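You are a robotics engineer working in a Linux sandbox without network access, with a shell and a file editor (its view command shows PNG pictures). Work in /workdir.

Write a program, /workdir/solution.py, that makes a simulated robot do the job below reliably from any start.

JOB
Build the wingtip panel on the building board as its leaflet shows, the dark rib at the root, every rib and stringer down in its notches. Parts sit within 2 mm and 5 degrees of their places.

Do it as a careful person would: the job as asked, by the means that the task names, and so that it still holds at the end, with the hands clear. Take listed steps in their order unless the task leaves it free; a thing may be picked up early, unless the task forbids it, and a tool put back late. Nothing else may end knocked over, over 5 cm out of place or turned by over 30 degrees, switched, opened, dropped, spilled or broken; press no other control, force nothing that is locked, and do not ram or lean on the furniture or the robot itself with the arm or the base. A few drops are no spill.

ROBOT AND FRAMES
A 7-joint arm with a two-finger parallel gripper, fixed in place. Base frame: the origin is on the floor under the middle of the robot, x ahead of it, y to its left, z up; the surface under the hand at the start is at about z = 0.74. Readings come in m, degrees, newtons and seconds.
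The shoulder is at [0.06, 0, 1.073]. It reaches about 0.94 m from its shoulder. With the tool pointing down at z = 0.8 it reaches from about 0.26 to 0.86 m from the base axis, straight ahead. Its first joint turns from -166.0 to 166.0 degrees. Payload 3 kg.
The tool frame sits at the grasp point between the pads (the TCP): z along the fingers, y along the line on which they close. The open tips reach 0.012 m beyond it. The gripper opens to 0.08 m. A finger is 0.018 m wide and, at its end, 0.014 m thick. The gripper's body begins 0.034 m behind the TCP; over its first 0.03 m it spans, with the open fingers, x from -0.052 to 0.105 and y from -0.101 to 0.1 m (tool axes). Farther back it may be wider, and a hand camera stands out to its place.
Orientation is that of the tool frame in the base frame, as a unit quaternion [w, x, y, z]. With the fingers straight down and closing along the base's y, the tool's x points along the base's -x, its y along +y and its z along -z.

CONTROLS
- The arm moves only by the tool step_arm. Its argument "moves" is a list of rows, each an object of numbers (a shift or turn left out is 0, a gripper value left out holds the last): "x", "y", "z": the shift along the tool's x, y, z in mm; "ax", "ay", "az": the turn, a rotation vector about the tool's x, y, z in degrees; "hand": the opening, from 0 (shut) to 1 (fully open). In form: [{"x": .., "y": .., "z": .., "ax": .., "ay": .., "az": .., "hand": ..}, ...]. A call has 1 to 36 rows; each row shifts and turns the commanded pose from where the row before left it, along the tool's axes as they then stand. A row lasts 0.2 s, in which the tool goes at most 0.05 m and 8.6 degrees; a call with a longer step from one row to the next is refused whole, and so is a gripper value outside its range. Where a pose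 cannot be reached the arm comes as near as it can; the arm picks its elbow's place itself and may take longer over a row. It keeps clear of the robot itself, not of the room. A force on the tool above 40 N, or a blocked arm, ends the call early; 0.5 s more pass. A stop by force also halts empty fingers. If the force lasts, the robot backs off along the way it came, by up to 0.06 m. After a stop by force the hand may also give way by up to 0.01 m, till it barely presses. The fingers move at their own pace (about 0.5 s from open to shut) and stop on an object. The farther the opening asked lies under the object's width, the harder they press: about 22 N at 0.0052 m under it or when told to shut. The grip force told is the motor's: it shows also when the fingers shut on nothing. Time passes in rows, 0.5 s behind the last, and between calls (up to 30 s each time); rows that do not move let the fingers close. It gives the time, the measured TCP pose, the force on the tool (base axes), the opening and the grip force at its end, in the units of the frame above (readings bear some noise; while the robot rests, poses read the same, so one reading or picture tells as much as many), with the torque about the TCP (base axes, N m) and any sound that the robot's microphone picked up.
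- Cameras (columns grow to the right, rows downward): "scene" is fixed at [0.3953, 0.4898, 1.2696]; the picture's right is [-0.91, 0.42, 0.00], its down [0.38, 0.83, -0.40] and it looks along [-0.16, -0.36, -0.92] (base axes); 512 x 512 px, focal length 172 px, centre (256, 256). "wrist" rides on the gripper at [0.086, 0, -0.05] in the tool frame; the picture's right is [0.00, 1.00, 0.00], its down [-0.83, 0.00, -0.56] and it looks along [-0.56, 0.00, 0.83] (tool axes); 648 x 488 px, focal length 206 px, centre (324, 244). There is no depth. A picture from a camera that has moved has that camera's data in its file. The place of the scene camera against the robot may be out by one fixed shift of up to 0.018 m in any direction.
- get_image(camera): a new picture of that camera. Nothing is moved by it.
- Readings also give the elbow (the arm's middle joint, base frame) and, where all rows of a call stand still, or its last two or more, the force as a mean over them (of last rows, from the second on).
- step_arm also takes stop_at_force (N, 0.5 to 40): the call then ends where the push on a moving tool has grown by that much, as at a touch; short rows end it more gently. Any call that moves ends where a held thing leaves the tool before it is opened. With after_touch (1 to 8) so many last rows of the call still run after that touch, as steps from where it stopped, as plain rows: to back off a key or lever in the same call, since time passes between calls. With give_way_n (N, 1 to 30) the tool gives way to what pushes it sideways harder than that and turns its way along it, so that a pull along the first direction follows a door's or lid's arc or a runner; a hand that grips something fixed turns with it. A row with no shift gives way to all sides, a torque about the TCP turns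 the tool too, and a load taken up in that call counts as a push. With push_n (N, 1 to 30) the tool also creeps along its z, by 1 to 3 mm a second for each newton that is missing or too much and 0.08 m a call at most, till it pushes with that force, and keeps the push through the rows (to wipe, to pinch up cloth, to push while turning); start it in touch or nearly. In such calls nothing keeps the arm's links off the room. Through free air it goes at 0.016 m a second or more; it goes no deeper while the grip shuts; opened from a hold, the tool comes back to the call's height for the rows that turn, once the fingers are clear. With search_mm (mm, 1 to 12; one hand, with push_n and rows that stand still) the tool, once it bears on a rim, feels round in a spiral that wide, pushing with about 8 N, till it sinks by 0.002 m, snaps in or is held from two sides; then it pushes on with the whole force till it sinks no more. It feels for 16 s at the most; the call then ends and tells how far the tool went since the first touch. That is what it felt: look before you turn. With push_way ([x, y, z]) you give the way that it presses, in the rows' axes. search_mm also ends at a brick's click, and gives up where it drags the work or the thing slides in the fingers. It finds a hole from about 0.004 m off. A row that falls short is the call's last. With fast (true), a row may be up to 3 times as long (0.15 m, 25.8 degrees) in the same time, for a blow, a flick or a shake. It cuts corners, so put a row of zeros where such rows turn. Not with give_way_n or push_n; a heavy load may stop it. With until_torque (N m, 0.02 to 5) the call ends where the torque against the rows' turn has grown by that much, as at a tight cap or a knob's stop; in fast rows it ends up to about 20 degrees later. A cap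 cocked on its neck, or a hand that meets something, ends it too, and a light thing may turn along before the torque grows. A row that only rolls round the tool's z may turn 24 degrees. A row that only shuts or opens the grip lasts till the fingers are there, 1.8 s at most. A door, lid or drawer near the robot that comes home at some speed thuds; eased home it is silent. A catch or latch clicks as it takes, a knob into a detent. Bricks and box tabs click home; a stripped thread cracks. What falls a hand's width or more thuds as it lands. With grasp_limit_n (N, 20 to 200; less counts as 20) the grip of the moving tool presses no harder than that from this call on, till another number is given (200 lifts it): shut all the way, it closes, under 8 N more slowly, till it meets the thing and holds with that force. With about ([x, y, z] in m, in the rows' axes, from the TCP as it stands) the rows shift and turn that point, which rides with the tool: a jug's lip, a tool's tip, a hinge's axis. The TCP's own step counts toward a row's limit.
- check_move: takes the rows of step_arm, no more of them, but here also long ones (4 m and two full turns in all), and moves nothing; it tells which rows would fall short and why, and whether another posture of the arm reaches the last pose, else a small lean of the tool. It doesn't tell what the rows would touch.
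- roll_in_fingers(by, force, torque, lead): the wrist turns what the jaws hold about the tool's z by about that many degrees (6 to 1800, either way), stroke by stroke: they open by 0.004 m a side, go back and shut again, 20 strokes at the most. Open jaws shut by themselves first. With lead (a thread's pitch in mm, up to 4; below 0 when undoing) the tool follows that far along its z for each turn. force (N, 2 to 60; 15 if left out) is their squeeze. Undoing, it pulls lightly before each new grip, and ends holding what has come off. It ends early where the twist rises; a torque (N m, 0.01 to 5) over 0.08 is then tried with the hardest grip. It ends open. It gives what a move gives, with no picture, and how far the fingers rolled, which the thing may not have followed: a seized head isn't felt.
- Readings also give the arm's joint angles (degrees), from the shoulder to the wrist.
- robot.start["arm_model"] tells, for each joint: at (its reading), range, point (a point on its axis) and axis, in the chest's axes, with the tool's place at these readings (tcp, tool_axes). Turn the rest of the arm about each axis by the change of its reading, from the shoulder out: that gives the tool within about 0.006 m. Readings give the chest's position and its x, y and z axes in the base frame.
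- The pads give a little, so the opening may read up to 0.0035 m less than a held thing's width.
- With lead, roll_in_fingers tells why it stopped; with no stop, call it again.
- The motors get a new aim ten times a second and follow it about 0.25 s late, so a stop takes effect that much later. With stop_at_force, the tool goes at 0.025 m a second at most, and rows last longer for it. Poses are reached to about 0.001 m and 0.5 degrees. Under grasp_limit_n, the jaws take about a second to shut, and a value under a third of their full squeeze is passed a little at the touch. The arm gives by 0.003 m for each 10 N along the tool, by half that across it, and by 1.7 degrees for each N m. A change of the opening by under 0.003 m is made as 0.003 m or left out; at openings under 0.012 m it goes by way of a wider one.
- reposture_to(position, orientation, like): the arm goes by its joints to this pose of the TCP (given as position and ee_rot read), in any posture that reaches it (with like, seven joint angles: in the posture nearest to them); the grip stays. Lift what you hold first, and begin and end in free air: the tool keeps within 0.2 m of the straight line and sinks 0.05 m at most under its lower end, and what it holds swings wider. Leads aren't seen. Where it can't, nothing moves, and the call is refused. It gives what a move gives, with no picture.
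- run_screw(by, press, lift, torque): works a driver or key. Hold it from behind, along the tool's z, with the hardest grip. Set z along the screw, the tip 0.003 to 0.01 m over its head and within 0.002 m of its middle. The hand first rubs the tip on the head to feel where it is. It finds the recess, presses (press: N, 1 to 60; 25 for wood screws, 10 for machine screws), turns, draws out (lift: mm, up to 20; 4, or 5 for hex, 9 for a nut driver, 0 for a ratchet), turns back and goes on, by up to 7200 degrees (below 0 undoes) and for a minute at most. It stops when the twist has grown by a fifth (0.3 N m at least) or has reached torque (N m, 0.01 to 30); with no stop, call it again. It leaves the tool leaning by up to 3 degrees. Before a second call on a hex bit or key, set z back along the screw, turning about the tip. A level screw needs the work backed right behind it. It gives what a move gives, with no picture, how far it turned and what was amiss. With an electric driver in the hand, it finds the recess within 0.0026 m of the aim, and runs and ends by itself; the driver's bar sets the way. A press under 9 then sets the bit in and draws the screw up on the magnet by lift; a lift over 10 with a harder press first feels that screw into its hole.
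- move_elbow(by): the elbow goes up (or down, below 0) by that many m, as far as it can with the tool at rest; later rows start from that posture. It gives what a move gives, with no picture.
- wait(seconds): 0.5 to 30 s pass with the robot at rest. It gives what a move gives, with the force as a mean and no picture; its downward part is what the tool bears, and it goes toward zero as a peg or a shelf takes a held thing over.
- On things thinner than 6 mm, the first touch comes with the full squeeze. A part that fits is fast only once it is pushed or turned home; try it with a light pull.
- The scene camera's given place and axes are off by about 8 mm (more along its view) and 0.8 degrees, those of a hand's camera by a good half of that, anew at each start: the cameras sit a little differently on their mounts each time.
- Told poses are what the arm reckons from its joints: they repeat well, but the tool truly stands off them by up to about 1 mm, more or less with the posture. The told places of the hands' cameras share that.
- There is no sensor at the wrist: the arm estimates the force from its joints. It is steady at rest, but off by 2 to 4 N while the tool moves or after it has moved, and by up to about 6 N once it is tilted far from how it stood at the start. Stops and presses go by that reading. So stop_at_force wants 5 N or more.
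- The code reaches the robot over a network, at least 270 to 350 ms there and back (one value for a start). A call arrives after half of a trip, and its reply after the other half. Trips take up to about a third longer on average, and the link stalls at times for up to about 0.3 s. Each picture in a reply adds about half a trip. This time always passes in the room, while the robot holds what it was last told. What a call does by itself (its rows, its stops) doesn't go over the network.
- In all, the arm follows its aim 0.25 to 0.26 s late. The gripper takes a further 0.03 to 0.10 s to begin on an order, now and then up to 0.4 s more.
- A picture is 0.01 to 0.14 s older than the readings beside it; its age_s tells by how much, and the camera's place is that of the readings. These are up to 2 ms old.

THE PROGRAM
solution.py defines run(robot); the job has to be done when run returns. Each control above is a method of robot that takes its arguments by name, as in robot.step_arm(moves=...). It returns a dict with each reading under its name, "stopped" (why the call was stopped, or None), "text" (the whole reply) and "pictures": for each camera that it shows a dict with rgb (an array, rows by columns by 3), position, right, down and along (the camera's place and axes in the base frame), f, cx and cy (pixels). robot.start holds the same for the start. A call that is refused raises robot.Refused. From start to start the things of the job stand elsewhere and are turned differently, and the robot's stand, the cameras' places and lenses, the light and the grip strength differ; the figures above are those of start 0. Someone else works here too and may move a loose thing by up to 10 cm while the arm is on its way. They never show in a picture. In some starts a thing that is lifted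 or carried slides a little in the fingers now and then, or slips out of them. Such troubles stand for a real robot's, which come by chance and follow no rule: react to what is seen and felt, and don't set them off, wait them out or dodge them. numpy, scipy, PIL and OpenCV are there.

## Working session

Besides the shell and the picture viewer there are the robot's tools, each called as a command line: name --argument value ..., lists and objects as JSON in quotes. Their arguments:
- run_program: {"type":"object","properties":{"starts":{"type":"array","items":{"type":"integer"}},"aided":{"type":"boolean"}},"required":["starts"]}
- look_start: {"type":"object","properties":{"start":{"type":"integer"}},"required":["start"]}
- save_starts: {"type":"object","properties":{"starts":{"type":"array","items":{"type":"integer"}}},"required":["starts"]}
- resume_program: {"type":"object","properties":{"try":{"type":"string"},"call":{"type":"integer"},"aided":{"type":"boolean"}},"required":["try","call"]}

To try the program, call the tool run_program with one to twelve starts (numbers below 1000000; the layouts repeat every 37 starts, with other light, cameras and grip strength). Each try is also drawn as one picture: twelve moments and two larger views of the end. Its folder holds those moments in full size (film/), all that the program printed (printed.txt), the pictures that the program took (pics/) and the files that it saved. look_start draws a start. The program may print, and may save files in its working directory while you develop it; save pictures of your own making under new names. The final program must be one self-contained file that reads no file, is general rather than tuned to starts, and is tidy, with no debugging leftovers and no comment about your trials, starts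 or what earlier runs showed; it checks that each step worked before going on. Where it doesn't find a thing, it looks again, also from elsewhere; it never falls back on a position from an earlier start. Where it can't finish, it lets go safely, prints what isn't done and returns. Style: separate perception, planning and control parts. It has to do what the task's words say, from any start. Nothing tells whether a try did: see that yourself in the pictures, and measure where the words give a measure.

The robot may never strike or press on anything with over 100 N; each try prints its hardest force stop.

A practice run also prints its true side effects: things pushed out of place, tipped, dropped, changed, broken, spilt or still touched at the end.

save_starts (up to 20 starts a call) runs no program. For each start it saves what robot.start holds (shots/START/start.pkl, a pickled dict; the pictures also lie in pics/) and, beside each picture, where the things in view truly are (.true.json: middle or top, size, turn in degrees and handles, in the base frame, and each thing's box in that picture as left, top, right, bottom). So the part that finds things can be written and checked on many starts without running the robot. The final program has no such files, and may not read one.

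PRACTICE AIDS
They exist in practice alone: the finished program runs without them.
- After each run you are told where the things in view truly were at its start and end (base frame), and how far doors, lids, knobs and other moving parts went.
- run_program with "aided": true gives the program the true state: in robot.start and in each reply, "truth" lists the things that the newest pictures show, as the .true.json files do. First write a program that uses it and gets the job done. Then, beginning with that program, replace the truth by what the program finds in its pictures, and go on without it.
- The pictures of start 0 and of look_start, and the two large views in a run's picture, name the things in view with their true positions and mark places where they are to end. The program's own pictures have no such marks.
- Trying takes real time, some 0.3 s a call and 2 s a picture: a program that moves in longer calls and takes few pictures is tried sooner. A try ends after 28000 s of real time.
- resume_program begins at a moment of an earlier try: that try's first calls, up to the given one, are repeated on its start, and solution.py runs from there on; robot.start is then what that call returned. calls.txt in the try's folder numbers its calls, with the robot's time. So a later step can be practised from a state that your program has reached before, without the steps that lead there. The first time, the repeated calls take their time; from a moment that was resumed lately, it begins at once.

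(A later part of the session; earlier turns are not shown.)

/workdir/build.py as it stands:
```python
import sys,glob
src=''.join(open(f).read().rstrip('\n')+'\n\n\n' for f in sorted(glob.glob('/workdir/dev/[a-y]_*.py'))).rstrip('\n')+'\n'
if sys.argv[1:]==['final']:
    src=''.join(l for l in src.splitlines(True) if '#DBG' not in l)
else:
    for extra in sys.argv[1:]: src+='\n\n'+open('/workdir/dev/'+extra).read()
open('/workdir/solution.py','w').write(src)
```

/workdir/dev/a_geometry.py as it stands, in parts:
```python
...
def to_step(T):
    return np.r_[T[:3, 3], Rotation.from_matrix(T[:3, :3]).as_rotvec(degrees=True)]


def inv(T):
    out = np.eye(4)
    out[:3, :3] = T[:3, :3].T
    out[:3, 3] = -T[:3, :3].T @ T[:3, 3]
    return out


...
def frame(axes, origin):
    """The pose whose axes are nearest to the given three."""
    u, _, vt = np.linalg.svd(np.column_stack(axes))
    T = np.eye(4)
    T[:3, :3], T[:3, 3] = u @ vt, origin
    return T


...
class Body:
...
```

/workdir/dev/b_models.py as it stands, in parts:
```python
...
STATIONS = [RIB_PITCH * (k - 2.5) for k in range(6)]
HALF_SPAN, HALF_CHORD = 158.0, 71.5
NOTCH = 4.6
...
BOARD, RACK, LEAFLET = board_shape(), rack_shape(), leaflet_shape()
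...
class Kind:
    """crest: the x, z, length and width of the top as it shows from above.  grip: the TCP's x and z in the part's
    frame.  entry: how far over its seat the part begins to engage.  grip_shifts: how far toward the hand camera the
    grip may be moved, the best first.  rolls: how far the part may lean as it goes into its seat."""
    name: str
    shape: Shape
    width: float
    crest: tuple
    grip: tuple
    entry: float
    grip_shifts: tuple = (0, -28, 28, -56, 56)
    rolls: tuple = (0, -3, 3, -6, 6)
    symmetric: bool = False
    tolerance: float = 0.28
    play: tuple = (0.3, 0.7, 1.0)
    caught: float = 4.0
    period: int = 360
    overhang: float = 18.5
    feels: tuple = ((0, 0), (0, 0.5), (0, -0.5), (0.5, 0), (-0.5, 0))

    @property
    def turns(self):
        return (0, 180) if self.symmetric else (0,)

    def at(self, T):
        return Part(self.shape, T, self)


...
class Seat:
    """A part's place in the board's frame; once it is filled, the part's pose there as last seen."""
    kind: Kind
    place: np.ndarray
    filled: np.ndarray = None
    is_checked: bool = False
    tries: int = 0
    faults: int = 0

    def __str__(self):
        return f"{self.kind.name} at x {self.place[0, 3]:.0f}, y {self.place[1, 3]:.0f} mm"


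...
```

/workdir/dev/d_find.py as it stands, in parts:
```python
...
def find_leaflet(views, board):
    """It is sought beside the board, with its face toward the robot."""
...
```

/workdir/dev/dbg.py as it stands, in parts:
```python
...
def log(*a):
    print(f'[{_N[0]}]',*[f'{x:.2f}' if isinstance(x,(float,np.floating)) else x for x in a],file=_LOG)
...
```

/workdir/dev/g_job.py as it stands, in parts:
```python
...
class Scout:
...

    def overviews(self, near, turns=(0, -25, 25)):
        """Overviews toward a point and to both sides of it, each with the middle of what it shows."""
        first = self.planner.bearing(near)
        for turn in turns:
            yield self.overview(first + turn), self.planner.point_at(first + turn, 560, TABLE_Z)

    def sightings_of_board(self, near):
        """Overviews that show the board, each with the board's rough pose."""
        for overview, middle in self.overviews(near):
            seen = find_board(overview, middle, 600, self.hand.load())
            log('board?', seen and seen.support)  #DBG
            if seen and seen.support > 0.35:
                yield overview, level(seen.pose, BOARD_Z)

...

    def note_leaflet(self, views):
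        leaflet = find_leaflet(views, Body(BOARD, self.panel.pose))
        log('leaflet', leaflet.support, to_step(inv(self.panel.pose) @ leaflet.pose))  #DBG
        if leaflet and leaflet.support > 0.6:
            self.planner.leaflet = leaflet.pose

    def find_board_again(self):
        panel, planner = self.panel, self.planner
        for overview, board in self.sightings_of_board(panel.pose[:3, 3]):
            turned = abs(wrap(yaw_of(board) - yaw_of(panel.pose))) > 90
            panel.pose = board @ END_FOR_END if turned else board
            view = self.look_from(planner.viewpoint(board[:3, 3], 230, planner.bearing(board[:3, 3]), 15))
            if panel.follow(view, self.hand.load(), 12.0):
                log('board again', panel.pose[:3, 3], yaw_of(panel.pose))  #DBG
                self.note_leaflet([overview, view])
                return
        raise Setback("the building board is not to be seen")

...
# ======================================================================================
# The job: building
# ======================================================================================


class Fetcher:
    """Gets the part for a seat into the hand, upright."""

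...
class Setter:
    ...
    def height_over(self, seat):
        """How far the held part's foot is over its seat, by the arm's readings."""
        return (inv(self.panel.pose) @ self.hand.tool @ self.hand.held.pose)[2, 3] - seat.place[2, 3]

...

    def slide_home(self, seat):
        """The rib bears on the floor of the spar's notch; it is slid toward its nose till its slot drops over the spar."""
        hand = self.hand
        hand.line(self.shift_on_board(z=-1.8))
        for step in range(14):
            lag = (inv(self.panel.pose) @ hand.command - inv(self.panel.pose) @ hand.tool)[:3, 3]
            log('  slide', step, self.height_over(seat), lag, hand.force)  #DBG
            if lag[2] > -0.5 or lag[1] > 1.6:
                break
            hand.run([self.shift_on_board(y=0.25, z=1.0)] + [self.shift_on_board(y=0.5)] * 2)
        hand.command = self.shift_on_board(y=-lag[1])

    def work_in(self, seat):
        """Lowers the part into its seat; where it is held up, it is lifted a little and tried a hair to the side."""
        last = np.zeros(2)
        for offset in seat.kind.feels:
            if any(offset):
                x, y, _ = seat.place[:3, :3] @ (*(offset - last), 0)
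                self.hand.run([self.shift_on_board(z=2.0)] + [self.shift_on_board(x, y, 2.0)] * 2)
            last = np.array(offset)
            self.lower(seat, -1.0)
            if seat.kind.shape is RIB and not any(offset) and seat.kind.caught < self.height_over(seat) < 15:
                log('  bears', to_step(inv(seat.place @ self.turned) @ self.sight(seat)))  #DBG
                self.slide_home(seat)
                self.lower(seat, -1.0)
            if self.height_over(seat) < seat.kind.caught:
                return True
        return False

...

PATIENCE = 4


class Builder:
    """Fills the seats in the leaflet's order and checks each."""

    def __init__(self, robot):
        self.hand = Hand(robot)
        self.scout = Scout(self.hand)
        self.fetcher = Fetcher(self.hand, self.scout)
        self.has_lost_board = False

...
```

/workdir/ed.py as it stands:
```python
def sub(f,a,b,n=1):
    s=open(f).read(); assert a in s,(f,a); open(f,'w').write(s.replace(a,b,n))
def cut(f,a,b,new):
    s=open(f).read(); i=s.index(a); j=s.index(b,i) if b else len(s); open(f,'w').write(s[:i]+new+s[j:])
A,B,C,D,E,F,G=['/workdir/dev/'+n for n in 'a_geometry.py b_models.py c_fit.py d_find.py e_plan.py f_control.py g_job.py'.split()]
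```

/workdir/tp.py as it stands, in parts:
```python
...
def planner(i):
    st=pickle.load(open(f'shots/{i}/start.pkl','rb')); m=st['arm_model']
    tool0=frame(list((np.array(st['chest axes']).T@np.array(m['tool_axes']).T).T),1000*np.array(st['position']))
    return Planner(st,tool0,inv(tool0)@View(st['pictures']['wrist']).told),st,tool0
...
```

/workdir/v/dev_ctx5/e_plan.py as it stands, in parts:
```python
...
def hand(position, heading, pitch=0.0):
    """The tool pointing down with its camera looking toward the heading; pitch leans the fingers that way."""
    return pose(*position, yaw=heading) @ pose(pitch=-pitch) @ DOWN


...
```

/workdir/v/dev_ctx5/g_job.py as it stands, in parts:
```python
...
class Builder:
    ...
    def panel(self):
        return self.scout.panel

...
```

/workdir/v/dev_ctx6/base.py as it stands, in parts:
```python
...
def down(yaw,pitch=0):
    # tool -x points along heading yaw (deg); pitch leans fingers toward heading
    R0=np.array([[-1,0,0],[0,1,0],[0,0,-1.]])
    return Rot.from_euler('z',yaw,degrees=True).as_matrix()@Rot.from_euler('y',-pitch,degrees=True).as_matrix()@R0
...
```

```bash
cd /workdir && cat dev/a_geometry.py dev/c_fit.py
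```

```text
"""Builds the wingtip panel on its building board.

Lengths are in mm and angles in degrees, except at the robot's interface.  A pose is a
4 x 4 matrix.  A part's frame has its origin in the middle of its foot, x along its length
and z up.  The board's frame lies in the plan, x from root to tip, y toward the leading edge.
"""
import itertools
from collections import Counter
from contextlib import suppress
from copy import copy
from dataclasses import dataclass, replace
from functools import cached_property

import cv2
import numpy as np
from scipy.optimize import least_squares
from scipy.spatial import cKDTree
from scipy.spatial.transform import Rotation

# ======================================================================================
# Geometry
# ======================================================================================


def pose(x=0.0, y=0.0, z=0.0, roll=0.0, pitch=0.0, yaw=0.0):
    T = np.eye(4)
    T[:3, :3] = Rotation.from_euler("ZYX", [yaw, pitch, roll], degrees=True).as_matrix()
    T[:3, 3] = x, y, z
    return T


def from_step(step):
    """The pose for a shift and a rotation vector."""
    T = np.eye(4)
    T[:3, :3] = Rotation.from_rotvec(np.asarray(step[3:], float), degrees=True).as_matrix()
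    T[:3, 3] = step[:3]
    return T


def to_step(T):
    return np.r_[T[:3, 3], Rotation.from_matrix(T[:3, :3]).as_rotvec(degrees=True)]


def inv(T):
    out = np.eye(4)
    out[:3, :3] = T[:3, :3].T
    out[:3, 3] = -T[:3, :3].T @ T[:3, 3]
    return out


def apply(T, points):
    return np.asarray(points, float) @ T[:3, :3].T + T[:3, 3]


def frame(axes, origin):
    """The pose whose axes are nearest to the given three."""
    u, _, vt = np.linalg.svd(np.column_stack(axes))
    T = np.eye(4)
    T[:3, :3], T[:3, 3] = u @ vt, origin
    return T


def shifted(T, x=0.0, y=0.0, z=0.0):
    """T moved along the base's axes."""
    return pose(x, y, z) @ T


def unit(v):
    return v / np.maximum(np.linalg.norm(v, axis=-1, keepdims=True), 1e-9)


def wrap(angle):
    return (angle + 180.0) % 360.0 - 180.0


def yaw_of(T):
    return float(np.degrees(np.arctan2(T[1, 0], T[0, 0])))


def lean_of(T):
    """How far a part is rolled from upright about its length."""
    return float(np.degrees(np.arctan2(T[2, 1], T[2, 2])))


def unrolled(T):
    return T @ pose(roll=-lean_of(T))


def level(T, height):
    return pose(*T[:2, 3], height, yaw=yaw_of(T))


def rectangle(a0, a1, b0, b1):
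    return [(a0, b0), (a1, b0), (a1, b1), (a0, b1)]


class Prism:
    """An outline in one coordinate plane ("xy", "xz" or "yz"), drawn out along the third axis."""

    def __init__(self, plane, outline, low, high, holes=()):
        self.plane = ["xyz".index(c) for c in plane]
        self.axis = 3 - sum(self.plane)
        self.low, self.high = low, high
        self.loops = [self._wound(outline, 1)] + [self._wound(h, -1) for h in holes]
        self.starts = np.vstack(self.loops)
        self.sides = np.vstack([np.roll(p, -1, 0) - p for p in self.loops])
        self.corners = np.vstack([self._lift(self.loops[0], h) for h in (low, high)])
        self.box = self.corners.min(0), self.corners.max(0)

    @staticmethod
    def _wound(points, sign):
        p = np.array(points, float)
        q = np.roll(p, -1, 0)
        return p if sign * np.sum(p[:, 0] * q[:, 1] - p[:, 1] * q[:, 0]) > 0 else p[::-1]

    def _lift(self, flat, height):
        out = np.zeros(np.shape(flat)[:-1] + (3,))
        out[..., self.plane], out[..., self.axis] = flat, height
        return out

    def edges(self):
        """Each edge as its two ends and the normals of the faces that meet in it."""
        for loop in self.loops:
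            side = unit(np.roll(loop, -1, 0) - loop)
            normals = self._lift(np.column_stack([side[:, 1], -side[:, 0]]), 0.0)
            for i, corner in enumerate(loop):
                following = loop[(i + 1) % len(loop)]
                yield self._lift(corner, self.low), self._lift(corner, self.high), normals[i - 1], normals[i]
                for height, sign in ((self.low, -1.0), (self.high, 1.0)):
                    cap = self._lift([0, 0], sign)
                    yield self._lift(corner, height), self._lift(following, height), normals[i], cap

    def _encloses(self, flat):
        rel = flat[:, None] - self.starts
        with np.errstate(divide="ignore", invalid="ignore"):
            share = rel[..., 1] / self.sides[:, 1]
            spans = (rel[..., 1] >= 0) != (rel[..., 1] >= self.sides[:, 1])
            return np.sum(spans & (share * self.sides[:, 0] > rel[..., 0]), 1) % 2 == 1

    def contains(self, points):
        height = points[:, self.axis]
        return (height > self.low) & (height < self.high) & self._encloses(points[:, self.plane])

    def blocks(self, eye, points):
        """Which of the straight ways from the eye to the points pass through it."""
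        way = points - eye
        way[np.abs(way) < 1e-9] = 1e-9
        a, b = (self.box[0] - eye) / way, (self.box[1] - eye) / way
        enter, leave = np.minimum(a, b).max(1).clip(0, None), np.maximum(a, b).min(1).clip(None, 1)
        hit = leave > enter
        if hit.any():
            start = (eye + way[hit] * (enter[hit, None] + 1e-6))[:, self.plane]
            run = (way[hit] * (leave - enter)[hit, None])[:, None, self.plane]
            rel = self.starts - start[:, None]
            with np.errstate(divide="ignore", invalid="ignore"):
                det = run[..., 0] * self.sides[:, 1] - run[..., 1] * self.sides[:, 0]
                s = (rel[..., 0] * self.sides[:, 1] - rel[..., 1] * self.sides[:, 0]) / det
                t = (rel[..., 0] * run[..., 1] - rel[..., 1] * run[..., 0]) / det
            hit[hit] = ((s > 0) & (s < 1) & (t >= 0) & (t <= 1)).any(1) | self._encloses(start)
        return hit


def block(x0, x1, y0, y1, z0, z1):
    return Prism("xy", rectangle(x0, x1, y0, y1), z0, z1)


class Shape:
    """A union of prisms, with sample points along its edges and along borders and lines printed on it.  Covers are
    further prisms that hide things but show no edges."""

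    def __init__(self, prisms, borders=(), lines=(), covers=(), spacing=2.0):
        self.prisms, self.covers, self.spacing = prisms, list(covers), spacing
        self.corners = np.vstack([p.corners for p in prisms])
        self.low, self.high = self.corners.min(0), self.corners.max(0)
        self.middle = (self.low + self.high) / 2
        up = np.array([0.0, 0.0, 1.0])
        rows = [self._along(*edge, 0) for p in prisms for edge in p.edges()]
        rows += [self._along(a, b, up, up, kind) for kind, marks in ((1, borders), (2, lines)) for a, b in marks]
        rows = np.vstack(rows)
        point, first, second = rows[:, 0:3], rows[:, 6:9], rows[:, 9:12]
        inward_first, inward_second = (unit(a * np.sum(a * b, 1, keepdims=True) - b)
                                       for a, b in ((first, second), (second, first)))
        covered = (self.contains(point + 0.02 * first + 0.2 * inward_first)
                   | self.contains(point + 0.02 * second + 0.2 * inward_second))
        rows, self.inward = rows[~covered], (inward_first[~covered], inward_second[~covered])
        self.points, self.tangents = rows[:, 0:3], rows[:, 3:6]
        self.normals = rows[:, 6:9], rows[:, 9:12]
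        self.lengths, self.is_line = rows[:, 12], rows[:, 13] == 2
        self.is_sharp = (rows[:, 13] > 0) | (np.sum(self.normals[0] * self.normals[1], 1) < 0.6)

    def _along(self, a, b, first, second, kind):
        a, b = np.asarray(a, float), np.asarray(b, float)
        length = np.linalg.norm(b - a)
        count = int(round(length / self.spacing)) if length > 1.5 else 0
        points = a + np.outer((np.arange(count) + 0.5) / max(count, 1), b - a)
        rest = np.r_[unit(b - a), first, second, length / max(count, 1), kind]
        return np.hstack([points, np.tile(rest, (count, 1))])

    def contains(self, points):
        return np.any([p.contains(points) for p in self.prisms], 0)

    def blocks(self, eye, points):
        return np.any([p.blocks(eye, points) for p in self.prisms + self.covers], 0)


@dataclass(eq=False)
class Body:
    shape: Shape
    pose: np.ndarray

    is_pale = False

    def at(self, T):
        return replace(self, pose=T)

    def moved(self, T):
        return self.at(T @ self.pose)

    @property
    def middle(self):
        return apply(self.pose, self.shape.middle)

    def rolled(self, angle):
        """The body rolled about the lengthwise line through its middle."""
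        return self.at(self.pose @ pose(*self.shape.middle) @ pose(roll=angle) @ pose(*-self.shape.middle))


# ======================================================================================
# Perception: fitting shapes to the edges in pictures
# ======================================================================================


PIXEL_NOISE = 0.8
DIRECTIONS = np.float32([(np.cos(turn), np.sin(turn)) for turn in np.arange(8) * np.pi / 8])


def woodiness(rgb):
    return rgb[..., 1] - 0.75 * rgb[..., 2]


class View:
    """A picture, with the camera's pose as told and as corrected."""

    def __init__(self, picture):
        self.rgb = cv2.GaussianBlur(picture["rgb"].astype(np.float32), (0, 0), 0.6)
        self.size = np.array(self.rgb.shape[1::-1])
        self.focal = picture["f"]
        self.centre = np.array([picture["cx"], picture["cy"]]) - 0.5
        self.told = frame([picture[k] for k in ("right", "down", "along")], 1000 * np.asarray(picture["position"]))
        self.pose, self.tool, self.gripper = self.told, None, []

    def project(self, points):
        """The pixels and depths of points in the base frame."""
        local = apply(inv(self.pose), points)
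        return self.focal * local[..., :2] / np.maximum(local[..., 2:], 1.0) + self.centre, local[..., 2]

    def colours(self, pixels):
        flat = np.clip(pixels, -9, 9999).reshape(len(pixels), -1, 2).astype(np.float32)
        values = cv2.remap(self.rgb, flat[..., 0], flat[..., 1], cv2.INTER_LINEAR, borderMode=cv2.BORDER_REPLICATE)
        return values.reshape(pixels.shape[:-1] + (3,))

    @cached_property
    def edge_maps(self):
        """How much each pixel looks like an edge, a dark line, and an edge with wood ahead or behind, in each direction."""
        def change(image, dx, dy):
            return cv2.Sobel(image, -1, dx, dy, scale=1 / 8 if dx + dy == 1 else 1 / 4)

        def directed(c, s, xx, xy, yy):
            return c * c * xx + 2 * c * s * xy + s * s * yy

        gx, gy = change(self.rgb, 1, 0), change(self.rgb, 0, 1)
        slopes = [np.einsum("ijk,ijk->ij", a, b) for a, b in ((gx, gx), (gx, gy), (gy, gy))]
        bends = [change(self.rgb.mean(2), *order) for order in ((2, 0), (1, 1), (0, 2))]
        maps = np.zeros((4, len(DIRECTIONS)) + self.rgb.shape[:2], np.int8)
        for k, (c, s) in enumerate(DIRECTIONS):
            edge = np.sqrt(directed(c, s, *slopes).clip(0)) - 0.5 * np.sqrt(directed(-s, c, *slopes).clip(0))
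            line = 2 * (directed(c, s, *bends) - np.abs(directed(-s, c, *bends)))
            wood = c * woodiness(gx) + s * woodiness(gy)
            for layer, strength in enumerate((edge, line, edge - 4 * (-wood).clip(0), edge - 4 * wood.clip(0))):
                worth = 127 * strength.clip(0) / (strength.clip(0) + 12.0)
                maps[layer, k, 1:-1, 1:-1] = np.rint(worth - cv2.blur(worth, (15, 15)))[1:-1, 1:-1]
        return maps.reshape((-1,) + self.rgb.shape[:2])

    def without(self, bodies):
        """A copy whose edge maps are blind to the edges of these bodies."""
        known = np.zeros(self.rgb.shape[:2], np.uint8)
        for body in bodies:
            outline = Outline(self, [body], [b for b in bodies if b is not body])
            for column, row in outline.pixels[~outline.is_line]:
                cv2.circle(known, (round(column), round(row)), 2, 1, -1)
        twin = copy(self)
        twin.edge_maps = np.where(known, 0, self.edge_maps).astype(np.int8)
        return twin

    def sees(self, points, bodies=(), margin=4):
        """Which points are in the picture and hidden by neither the gripper nor the bodies."""
        pixels, depth = self.project(points)
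        seen = (depth > 10) & np.all((pixels > margin) & (pixels < self.size - 1 - margin), 1)
        for body in self.gripper + list(bodies):
            if seen.any():
                back = inv(body.pose)
                seen[seen] = ~body.shape.blocks(apply(back, self.pose[:3, 3]), apply(back, points[seen]))
        return seen


class Outline:
    """The edge samples of some bodies that one view shows, and where the picture has edges near them."""

    CROWDED = 2.6

    def __init__(self, view, bodies, others):
        self.view = view
        parts = [self._facing(b) for b in bodies]
        points, tangents, lifted, lengths, is_line, is_rim, to_top = (np.concatenate(c) for c in zip(*parts))
        pixels, _ = view.project(points)
        run = (view.project(points + 0.1 * tangents)[0] - pixels) / 0.1
        extent = np.linalg.norm(run, axis=1) * lengths
        keep = np.diff(np.floor(np.cumsum(np.minimum(extent / 2.5, 1.0))), prepend=0) > 0
        keep[keep] = view.sees(lifted[keep], list(bodies) + list(others))
        self.points, self.is_line, self.pixels = points[keep], is_line[keep], pixels[keep]
        self.along = unit(run[keep])
        self.across = self.along[:, ::-1] * [-1, 1]
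        self.wood_side = np.sign(np.sum((view.project(self.points + to_top[keep])[0] - self.pixels) * self.across, 1))
        self.wood_side *= to_top[keep].any(1)
        self.weights = self._uncrowded(np.maximum(extent[keep], 2.5), is_rim[keep]) * np.where(is_rim[keep], 1.0, 0.5)

    def _facing(self, body):
        shape, turn = body.shape, body.pose[:3, :3]
        to_eye = unit(apply(inv(body.pose), self.view.pose[:3, 3]) - shape.points)
        first, second = (np.sum(n * to_eye, 1) > 0 for n in shape.normals)
        keep = (first != second) | (first & shape.is_sharp)
        lifted = shape.points + 0.05 * (shape.normals[0] + shape.normals[1]) + 0.2 * to_eye
        lit = [(seen & (normals @ turn[2] > 0.6) & body.is_pale)[:, None] for seen, normals in zip((first, second), shape.normals)]
        to_top = (shape.inward[0] * lit[0] + shape.inward[1] * lit[1]) * (lit[0] != lit[1])
        return (apply(body.pose, shape.points[keep]), shape.tangents[keep] @ turn.T, apply(body.pose, lifted[keep]),
                shape.lengths[keep], shape.is_line[keep], ((first != second) | shape.is_line)[keep], to_top[keep] @ turn.T)

    def _uncrowded(self, extent, is_rim):
        """Weights that fall where another edge runs so close by that the two blur into one."""
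        weights = np.ones(len(self.pixels))
        pairs = cKDTree(self.pixels).query_pairs(7.0, output_type="ndarray") if len(weights) else np.zeros((0, 2), int)
        i, j = np.vstack([pairs, pairs[:, ::-1]]).T
        offset = self.pixels[j] - self.pixels[i]
        gap = np.abs(np.sum(offset * self.across[i], 1))
        beside = np.abs(np.sum(offset * self.along[i], 1)) < 0.6 * extent[j] + 0.5
        close = beside & (gap > 0.3) & (gap < self.CROWDED) & (np.abs(np.sum(self.along[i] * self.along[j], 1)) > 0.9)
        np.minimum.at(weights, i[close], np.where(is_rim[i[close]], 0.25, 0.05))
        return weights

    def __len__(self):
        return len(self.points)

    def _scan(self, reach):
        """Offsets across the samples, half a pixel apart, and how strong an edge or printed line is at each."""
        steps = np.arange(-reach - 2, reach + 2.25, 0.5)
        line = self.pixels[:, None] + steps[:, None] * self.across[:, None]
        profile = sum(self.view.colours(line + k * self.along[:, None]) for k in (-1, 0, 1)) / 3
        change = profile[:, 5:-3] - profile[:, 3:-5]
        edge = (np.linalg.norm(change, axis=2) - 4 * (-self.wood_side[:, None] * woodiness(change)).clip(0)).clip(0)
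        grey = profile.sum(2) / np.sqrt(3)
        dip = np.minimum(grey[:, 8:], grey[:, :-8]) - grey[:, 4:-4]
        bend = (grey[:, 7:-1] + grey[:, 1:-7]) / 2 - grey[:, 4:-4]
        return steps[4:-4], np.where(self.is_line[:, None], np.minimum(bend, 2.5 * dip).clip(0, None), edge)

    def nearest(self, spread):
        """Each sample's offset to its likeliest edge, in pixels, and how far to trust that."""
        steps, strength = self._scan(int(2 * spread + 1))
        left, middle, right = strength[:, :-2], strength[:, 1:-1], strength[:, 2:]
        score = np.sqrt(middle) * np.exp(-0.5 * (steps[1:-1] / spread) ** 2)
        score *= (middle >= left) & (middle > right) & (middle > 3.0)
        rows, best = np.arange(len(self)), score.argmax(1)
        left, middle, right = left[rows, best], middle[rows, best], right[rows, best]
        offset = steps[1:-1][best] + 0.25 * (right - left) / np.maximum(2 * middle - left - right, 1e-6)
        found = score[rows, best] > 0
        return np.where(found, offset, 0.0), found * middle ** 2 / (middle ** 2 + 7.0 ** 2)

    def rates(self, T):
        """How far each sample moves across its edge for a step of the bodies in the frame T."""
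        local = apply(inv(self.view.pose), self.points)
        slope = np.column_stack([self.across, -np.sum(self.across * local[:, :2], 1) / local[:, 2]])
        slope = (self.view.focal / local[:, 2:] * slope) @ self.view.pose[:3, :3].T @ T[:3, :3]
        return np.hstack([slope, np.radians(np.cross(apply(inv(T), self.points), slope))])

    def merits(self, T, steps):
        """How well the samples would lie on edges after each step of the bodies in the frame T."""
        view, own = self.view, apply(inv(T), self.points)
        motions = np.concatenate([np.tile(np.eye(3), (len(self), 1, 1)), np.radians(np.cross(np.eye(3), own[:, None]))], 1)
        to_camera = inv(view.pose) @ T
        motions = (motions @ to_camera[:3, :3].T).astype(np.float32)
        x, y, z = (place[:, None] + motion @ steps.T.astype(np.float32)
                   for place, motion in zip(apply(to_camera, own).T.astype(np.float32), np.moveaxis(motions, 2, 0)))
        column, row = (np.clip(view.focal * a / z + float(middle + 0.5), 0, int(size) - 1).astype(np.int32)
                       for a, middle, size in zip((x, y), view.centre, view.size))
        direction = np.abs(self.across @ DIRECTIONS.T).argmax(1)
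        side = self.wood_side * np.sum(self.across * DIRECTIONS[direction], 1)
        layer = direction + len(DIRECTIONS) * np.select([self.is_line, side > 0, side < 0], [1, 2, 3])
        return self.weights @ view.edge_maps[layer[:, None], row, column]


@dataclass
class Fit:
    pose: np.ndarray
    support: float = 0.0
    lengthwise: float = 0.0
    samples: float = 0.0

    @property
    def quality(self):
        return (self.support + self.lengthwise) / 2


def slide(outlines, T, axes, spans):
    """The step along the given axes, within their spans, that lays the samples best on edges."""
    speeds = np.percentile(np.abs(np.vstack([o.rates(T)[:, axes] for o in outlines])), 99, axis=0)
    counts = np.clip(spans * speeds / (0.45 * len(axes)), 1, 40).astype(int)
    grids = [np.linspace(-span, span, 2 * count + 1) for span, count in zip(spans, counts)]
    steps = np.zeros((np.prod([len(g) for g in grids]), 6))
    steps[:, axes] = list(itertools.product(*grids))
    score = np.concatenate([sum(o.merits(T, batch) for o in outlines) for batch in np.array_split(steps, len(steps) // 600 + 1)])
    return steps[np.argmax(score - 0.01 * np.ptp(score) * np.sum((steps[:, axes] / spans) ** 2, 1))]


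def fit(views, bodies, leeway, others=(), search=(), expected=None, rounds=(3.0, 1.5, 1.0), lever=np.eye(4)):
    """Moves the bodies as one until their edges lie on the pictures' edges; gives the first body's pose.

    leeway: how far that pose may be off the expected one, for each axis of a step.
    search: pairs of axes and spans to be tried exhaustively first, one after another.
    lever: the frame in which the steps are taken, posed in the first body's.
    """
    T = start = bodies[0].pose @ lever
    expected = start if expected is None else expected @ lever
    stiffness = np.diag(1.0 / np.square(leeway))

    def outlines_at(T):
        placed = [b.moved(T @ inv(start)) for b in bodies]
        return [o for o in (Outline(v, placed, others) for v in views) if len(o) > 3]

    for axes, spans in search:
        outlines = outlines_at(T)
        if outlines:
            T = T @ from_step(slide(outlines, T, list(axes), np.array(spans, float)))
    support = lengthwise = samples = 0.0
    for spread in rounds:
        outlines = outlines_at(T)
        if not outlines:
            return Fit(T @ inv(lever))
        rates = np.vstack([o.rates(T) for o in outlines])
        weights = np.concatenate([o.weights for o in outlines])
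        offsets, trust = np.hstack([o.nearest(spread) for o in outlines])
        astray, step = to_step(inv(expected) @ T), np.zeros(6)
        for scale in spread * np.array([1.0, 0.6, 0.4, 0.4]):
            w = weights * trust / (1 + ((offsets - rates @ step) / scale) ** 2) ** 2 / PIXEL_NOISE ** 2
            information = rates.T @ (rates * w[:, None])
            step = np.linalg.solve(information + stiffness, rates.T @ (w * offsets) - stiffness @ astray)
        T = T @ from_step(step)
        met = weights * (trust > 0.25) * np.exp(-0.5 * ((offsets - rates @ step) / 0.7) ** 2)
        crosswise = np.abs(rates[:, 0]) > 0.3 * np.linalg.norm(rates[:, :3], axis=1)
        samples = weights.sum()
        support, lengthwise = met.sum() / samples, met[crosswise].sum() / (weights[crosswise].sum() + 1.0)
    return Fit(T @ inv(lever), support, lengthwise, samples)


def calibrate(views, expected):
    """The hand camera's true place on its mount, the board's pose, and the misfit, from views of the board."""
    def misfit(x):
        correction, board = from_step(x[:6]), expected @ from_step(x[6:])
        apart = [to_step(inv(board) @ told @ correction @ T) / (0.3, 0.3, 0.4, 0.15, 0.15, 0.06) for told, T in sights]
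        return np.concatenate(apart + [x / (5, 5, 5, 0.7, 0.7, 0.7, 50, 50, 0.5, 0.05, 0.05, 20)])

    x = np.zeros(12)
    for heights, reach in (((-9, -3, 3, 9), 25), ((0,), 6)):
        board, search = expected @ from_step(x[6:]), [((0, 1), (reach, reach)), ((1, 5), (4, 2))]
        fits = [max((fit([view], [Body(BOARD, shifted(board, z=z))], (20, 20, 10, 1, 1, 2), (), search)
                     for z in heights), key=lambda f: f.support) for view in views]
        best = max(f.support for f in fits)
        sights = [(v.told, inv(v.pose) @ f.pose) for v, f in zip(views, fits) if f.support > 0.85 * best]
        x = least_squares(misfit, x, loss="soft_l1", f_scale=2.0).x
        for view in views:
            view.pose = view.told @ from_step(x[:6])
    error = np.sqrt(np.mean(misfit(x) ** 2)) if len(sights) > 2 and best > 0.7 else np.inf
    return from_step(x[:6]), expected @ from_step(x[6:]), error
```

```bash
cd /workdir && python3 build.py final && cat > chk.py <<'EOF'
import ast,re,sys
src=open('/workdir/solution.py').read(); t=ast.parse(src)
names=set()
for n in ast.walk(t):
    if isinstance(n,(ast.FunctionDef,ast.ClassDef)): names.add(n.name)
    elif isinstance(n,ast.Name) and isinstance(n.ctx,ast.Store): names.add(n.id)
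    elif isinstance(n,ast.Attribute) and isinstance(n.ctx,ast.Store): names.add(n.attr)
    elif isinstance(n,ast.alias): names.add(n.asname or n.name)
loads={n.id for n in ast.walk(t) if isinstance(n,ast.Name) and isinstance(n.ctx,ast.Load)}|{n.attr for n in ast.walk(t) if isinstance(n,ast.Attribute) and isinstance(n.ctx,ast.Load)}
print('never loaded',sorted(n for n in names-loads if not n.startswith('__')))
import builtins
args={a.arg for n in ast.walk(t) if isinstance(n,ast.arguments) for a in n.args+n.kwonlyargs+[x for x in (n.vararg,n.kwarg) if x]}
exc={n.name for n in ast.walk(t) if isinstance(n,ast.ExceptHandler)}
print('undefined',sorted({n.id for n in ast.walk(t) if isinstance(n,ast.Name) and isinstance(n.ctx,ast.Load)}-names-args-exc-set(dir(builtins))))
for f in ast.walk(t):
    if isinstance(f,ast.FunctionDef):
        st={n.id for n in ast.walk(f) if isinstance(n,ast.Name) and isinstance(n.ctx,ast.Store)}|{a.arg for a in f.args.args}
        ld={n.id for n in ast.walk(f) if isinstance(n,ast.Name) and isinstance(n.ctx,ast.Load)}
        u=st-ld-{'_','self'}
        if u: print('unused in',f.name,u)
L=[(i+1,len(l)) for i,l in enumerate(src.splitlines()) if len(l)>120]; print(len(src.splitlines()),'lines; long',len(L))
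if len(sys.argv)>1:
    for i,n in L: print(n,src.splitlines()[i-1].strip()[:70])
EOF
python3 chk.py; grep -h "^\[[0-9]*\] leaflet" runs/0{2[7-9],3[0-9]}_*/log.txt | awk '{print $3}' | sort -n | head -5 | tr '\n' ' '; grep -h "calibration" runs/0{2[7-9],3[0-9]}_*/log.txt | sed 's/.*\] \([0-9.inf]*\) \[.*/\1/' | sort -g | tail -5 | tr '\n' ' '; grep -c "board?" runs/0{2[7-9],3[0-9]}_*/log.txt | grep -v ':1$' | tr '\n' ' '
```

```text
never loaded ['HALF_CHORD', '_']
undefined []
unused in slide_home {'seat', 'step'}
2031 lines; long 45
0.80 0.81 0.82 0.82 0.82 0.62 0.63 0.63 0.64 0.66 runs/031_start40/log.txt:18 
```

```bash
cd /workdir && cat > /tmp/e.py <<'EOF'
from ed import *
sub(B,'HALF_SPAN, HALF_CHORD = 158.0, 71.5','HALF_SPAN = 158.0')
cut(B,'    """crest: the x, z','    name: str','''    """A kind of part, and how it is handled.

    crest: the x, z, length and width of its top as it shows from above.
    grip: the TCP's x and z in the part's frame.
    entry: how far over its seat it begins to engage.
    grip_shifts: how far toward the hand camera the grip may be moved, the best first.
    rolls: how far it may lean as it goes into its seat.
    symmetric: whether it fits its seat either way round.
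    tolerance: how well it is lined up before it goes down.
    play: how far it may shift along the pads between two pictures, in x, z and pitch.
    caught: the height over its seat below which it is surely in.
    period: the roll after which it looks the same.
    overhang: how far it juts over the board's edge when it is set on its side there to be stood up.
    feels: the offsets, along and across, that are tried where it is held up.
    """
''')
sub(B,'''    """A part's place in the board's frame; once it is filled, the part's pose there as last seen."""''',
'''    """place: where its part belongs, in the board's frame.  filled: where that part was last seen there.
    tries: how often it was worked on.  faults: how often its part was found amiss."""''')
sub(G,'''PATIENCE = 4


class Builder''','class Builder')
sub(G,'''# The job: building
# ======================================================================================

''','''# The job: building
# ======================================================================================

PATIENCE = 4

''')
sub(G,'def slide_home(self, seat):','def slide_home(self):')
sub(G,'self.slide_home(seat)','self.slide_home()')
sub(G,'for step in range(14):','for _ in range(14):')
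sub(G,"log('  slide', step, self.height_over(seat), lag, hand.force)","log('  slide', lag, hand.force)")
sub(G,'''    def overviews(self, near, turns=(0, -25, 25)):''','''    def overviews(self, near, turns=(0, -25, 25)):''')
sub(G,'for overview, middle in self.overviews(near):\n            seen = find_board','for overview, middle in self.overviews(near, (0, -25, 25, -50, 50, 12)):\n            seen = find_board')
cut(G,'    def note_leaflet(self, views):','    def find_board_again','''    def note_leaflet(self, views):
        """Finds the leaflet in these views, or else in further overviews."""
        board = Body(BOARD, self.panel.pose)
        further = ([overview] for overview, _ in self.overviews(board.middle, (-20, 20, 0)))
        for some in itertools.chain([views], further):
            leaflet = find_leaflet(some, board)
            log('leaflet', leaflet and leaflet.support, leaflet and to_step(inv(board.pose) @ leaflet.pose))  #DBG
            if leaflet and leaflet.support > 0.6:
                self.planner.leaflet = leaflet.pose
                return

''')
EOF
PYTHONPATH=. python3 /tmp/e.py; awk 'length>120 && !/#DBG/ {print FILENAME":"FNR": "$0}' dev/[a-g]_*.py | sed 's/dev\///; s/_[a-z]*.py//'
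```

```text
b:59:     return Shape(prisms, list(zip(paper, paper[1:] + paper[:1])), lines, covers=[block(-175, 175, -101, 99, -1, PAPER - 0.1)])
b:130: LEADING = Kind("leading edge", LEADING_EDGE, 16.0, (0, 14.5, 316, 14), (0, 11.5), BRACKET_HEIGHT, caught=5.0, overhang=12.0)
b:131: SLOTTED_SPAR = Kind("spar", SPAR, 6.0, (0, 22.0, 316, 6), (0, 20.0), BRACKET_HEIGHT, (0, -56, 56), (0,), True, overhang=13.5)
b:132: PLAIN_RIB = Kind("rib", RIB, 4.0, (0, 22.0, 143, 5), (3, 23.5), 22.0, (0,), (0,), play=(0.03, 0.03, 0.03), caught=5.0, overhang=20.5,
c:38:         """How much each pixel looks like an edge, a dark line, and an edge with wood ahead or behind, in each direction."""
c:107:         lit = [(seen & (normals @ turn[2] > 0.6) & body.is_pale)[:, None] for seen, normals in zip((first, second), shape.normals)]
c:110:                 shape.lengths[keep], shape.is_line[keep], ((first != second) | shape.is_line)[keep], to_top[keep] @ turn.T)
c:161:         motions = np.concatenate([np.tile(np.eye(3), (len(self), 1, 1)), np.radians(np.cross(np.eye(3), own[:, None]))], 1)
c:193:     score = np.concatenate([sum(o.merits(T, batch) for o in outlines) for batch in np.array_split(steps, len(steps) // 600 + 1)])
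d:110:     return [level(T, TABLE_Z) for score, T in top.matches(rack_response, range(0, 180, 5), count, (300, 300)) if score > 0.1]
d:145:     taken = cKDTree(np.vstack([(-99, -99)] + [view.project(apply(b.pose, b.shape.points))[0] for b in known if isinstance(b, Part)]))
d:196:         search = [((1, 2), (4, 4)), ((4, 5), (1.5, 2)), ((0, 1), (25, 2))] + [((1, 3), (5, 12))] * (kind is SLOTTED_SPAR)
d:216:     steps = np.array([(a, b, 0, 0, 0, 0) for a in np.arange(-reach, reach, half / 18) for b in np.arange(-reach, reach, 2.0)])
d:218:     for roll, height, yaw in itertools.product(range(0, part.kind.period, 30), (6, 32), np.arange(-turn, turn, 210 / half)):
d:256:     trials = [tried(ordered, T) for ordered in (blind, blind[::-1]) for T in fallen_poses(ordered[0], part, reach, turn)[:9]]
d:283:     """The fit of a part between the fingers.  Seen end on, it tells little of how it sits along the pads, so its x, z and
d:298:         drawn = [fitted(fitted(seen.pose, 2, *play[1:], [((0,), (4,))]).pose, 2, *play[1:]) for seen in (kept, trials[0])]
e:53:     outside = np.max([np.abs(x) - 9, np.abs(y) - opening / 2 - thickness, opening / 2 - np.abs(y), z - FINGERTIP + 1.0], 0)
e:64:     tool = max((pose(roll=PERCH_ROLL) @ tool_pose((0, 0, 0), heading) for heading in (0, 180)), key=lambda T: (T @ held.pose)[1, 2])
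e:185:         return next((P for radius in radii for P in [self._from_polar(np.r_[q[0], radius, q[2:]])] if self.slack(P) > 25), T)
e:209:                                       for roll in kind.rolls for T in [pose(yaw=turn) @ pose(roll=roll)]), key=lambda c: c[0])
e:212:                 room = min(room, finger_room(goal @ turned @ held, kind.width + 8, [p for p in others if isinstance(p, Part)]))
e:213:             cost += pick_cost + place_cost + crowding(room) + sum(np.linalg.norm(to_step(inv(stance @ hold) @ T)) < 15 for T in refused)
e:237:         room, away = max(((self.pinch(part.moved(pose(*30 * way)), board, others).room, way) for way in ways), key=lambda r: r[0])
e:239:         tools = [self.easiest([tool_pose(top + offset * away, yaw_of(part.pose) + turn) for turn in (90, -90)]) for offset in range(0, 12, 2)]
e:268:     """Whether a part at this pose in the board's frame sits as it should, give or take the slack on each of its axes."""
e:274:     """The points on a part's top at which it stands too high, the worst first: each as it is, and how far it should sink."""
f:123:         """Keeps the elbow over the arm's line.  An arm that is twisted or fully stretched starts afresh from high up."""
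g:43:         for overview, board in self.sightings_of_board((hint.pose if hint and hint.support > 0.5 else self.hand.tool)[:3, 3]):
g:109:         views = [self.look_at(centre, height, bearing + np.array(turns)) for height, turns in ((260, (0, 30, -30)), (220, (70, -70)))]
g:123:         views = [self.look_at(seen.pose[:3, 3], 200, [yaw_of(seen.pose) + end + turn for turn in turns for end in (0, 180)], (20, 30, 38))
g:140:                 likes = blue_plates(overview, middle, 600, 5) if kind.shape is RIB else crests(overview, kind, middle, 600, known)
g:177:                 views = [self.look_at(found.middle, 150, yaw_of(found.pose) + side + np.array((0, 180)), (25, 35)) for side in (50, -50)]
g:203:             heading = min(along, along + 180, key=lambda heading: planner.strain([planner.viewpoint(middle, 170, heading, 28)])
g:208:         return [planner.easiest([planner.viewpoint(spot, height, heading, 28) for height in (170, 200)]) for spot in spots]
g:253:         """A stray comes first.  Tells whether the hand holds a part; it does not if a stray has fallen into the seat."""
g:265:         """Takes a stray; one that lies on its side is first stood up against the board's edge.  Where the fingers lack room,
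g:322:             hand.see_hold(hand.camera.look(), scout.panel.parts(), (1.0, 0.7, 1.5) if part.shape is RIB else (1.0, *part.kind.play[1:]))
g:325:         """Lets the held part go at this pose of the tool, or where it meets something just over it; gives it as a stray."""
g:419:         """The rib bears on the floor of the spar's notch; it is slid toward its nose till its slot drops over the spar."""
g:448:         """Brings a part that is in its seat fully down.  A strip is laid against its brackets on one side and at the root,
g:459:         return pose(-2.0 * (kind.shape is RIB), np.sign(seat.place[1, 3]) * LEAD_IN * (kind.shape is STRINGER), kind.entry + 3.0)
g:496:         """The first seat that can be worked on; one that keeps failing waits for the others, and in the end is given up."""
g:518:             tool = hand.planner.easiest([tool_pose(apply(board, point) + (0, 0, FINGERTIP), yaw_of(board @ seat.place) + turn, pitch)
g:572:                 self.hand.touch(shifted(self.hand.command, z=TABLE_Z + FINGERTIP - self.hand.command[2, 3]), stride=3, force=6)
```

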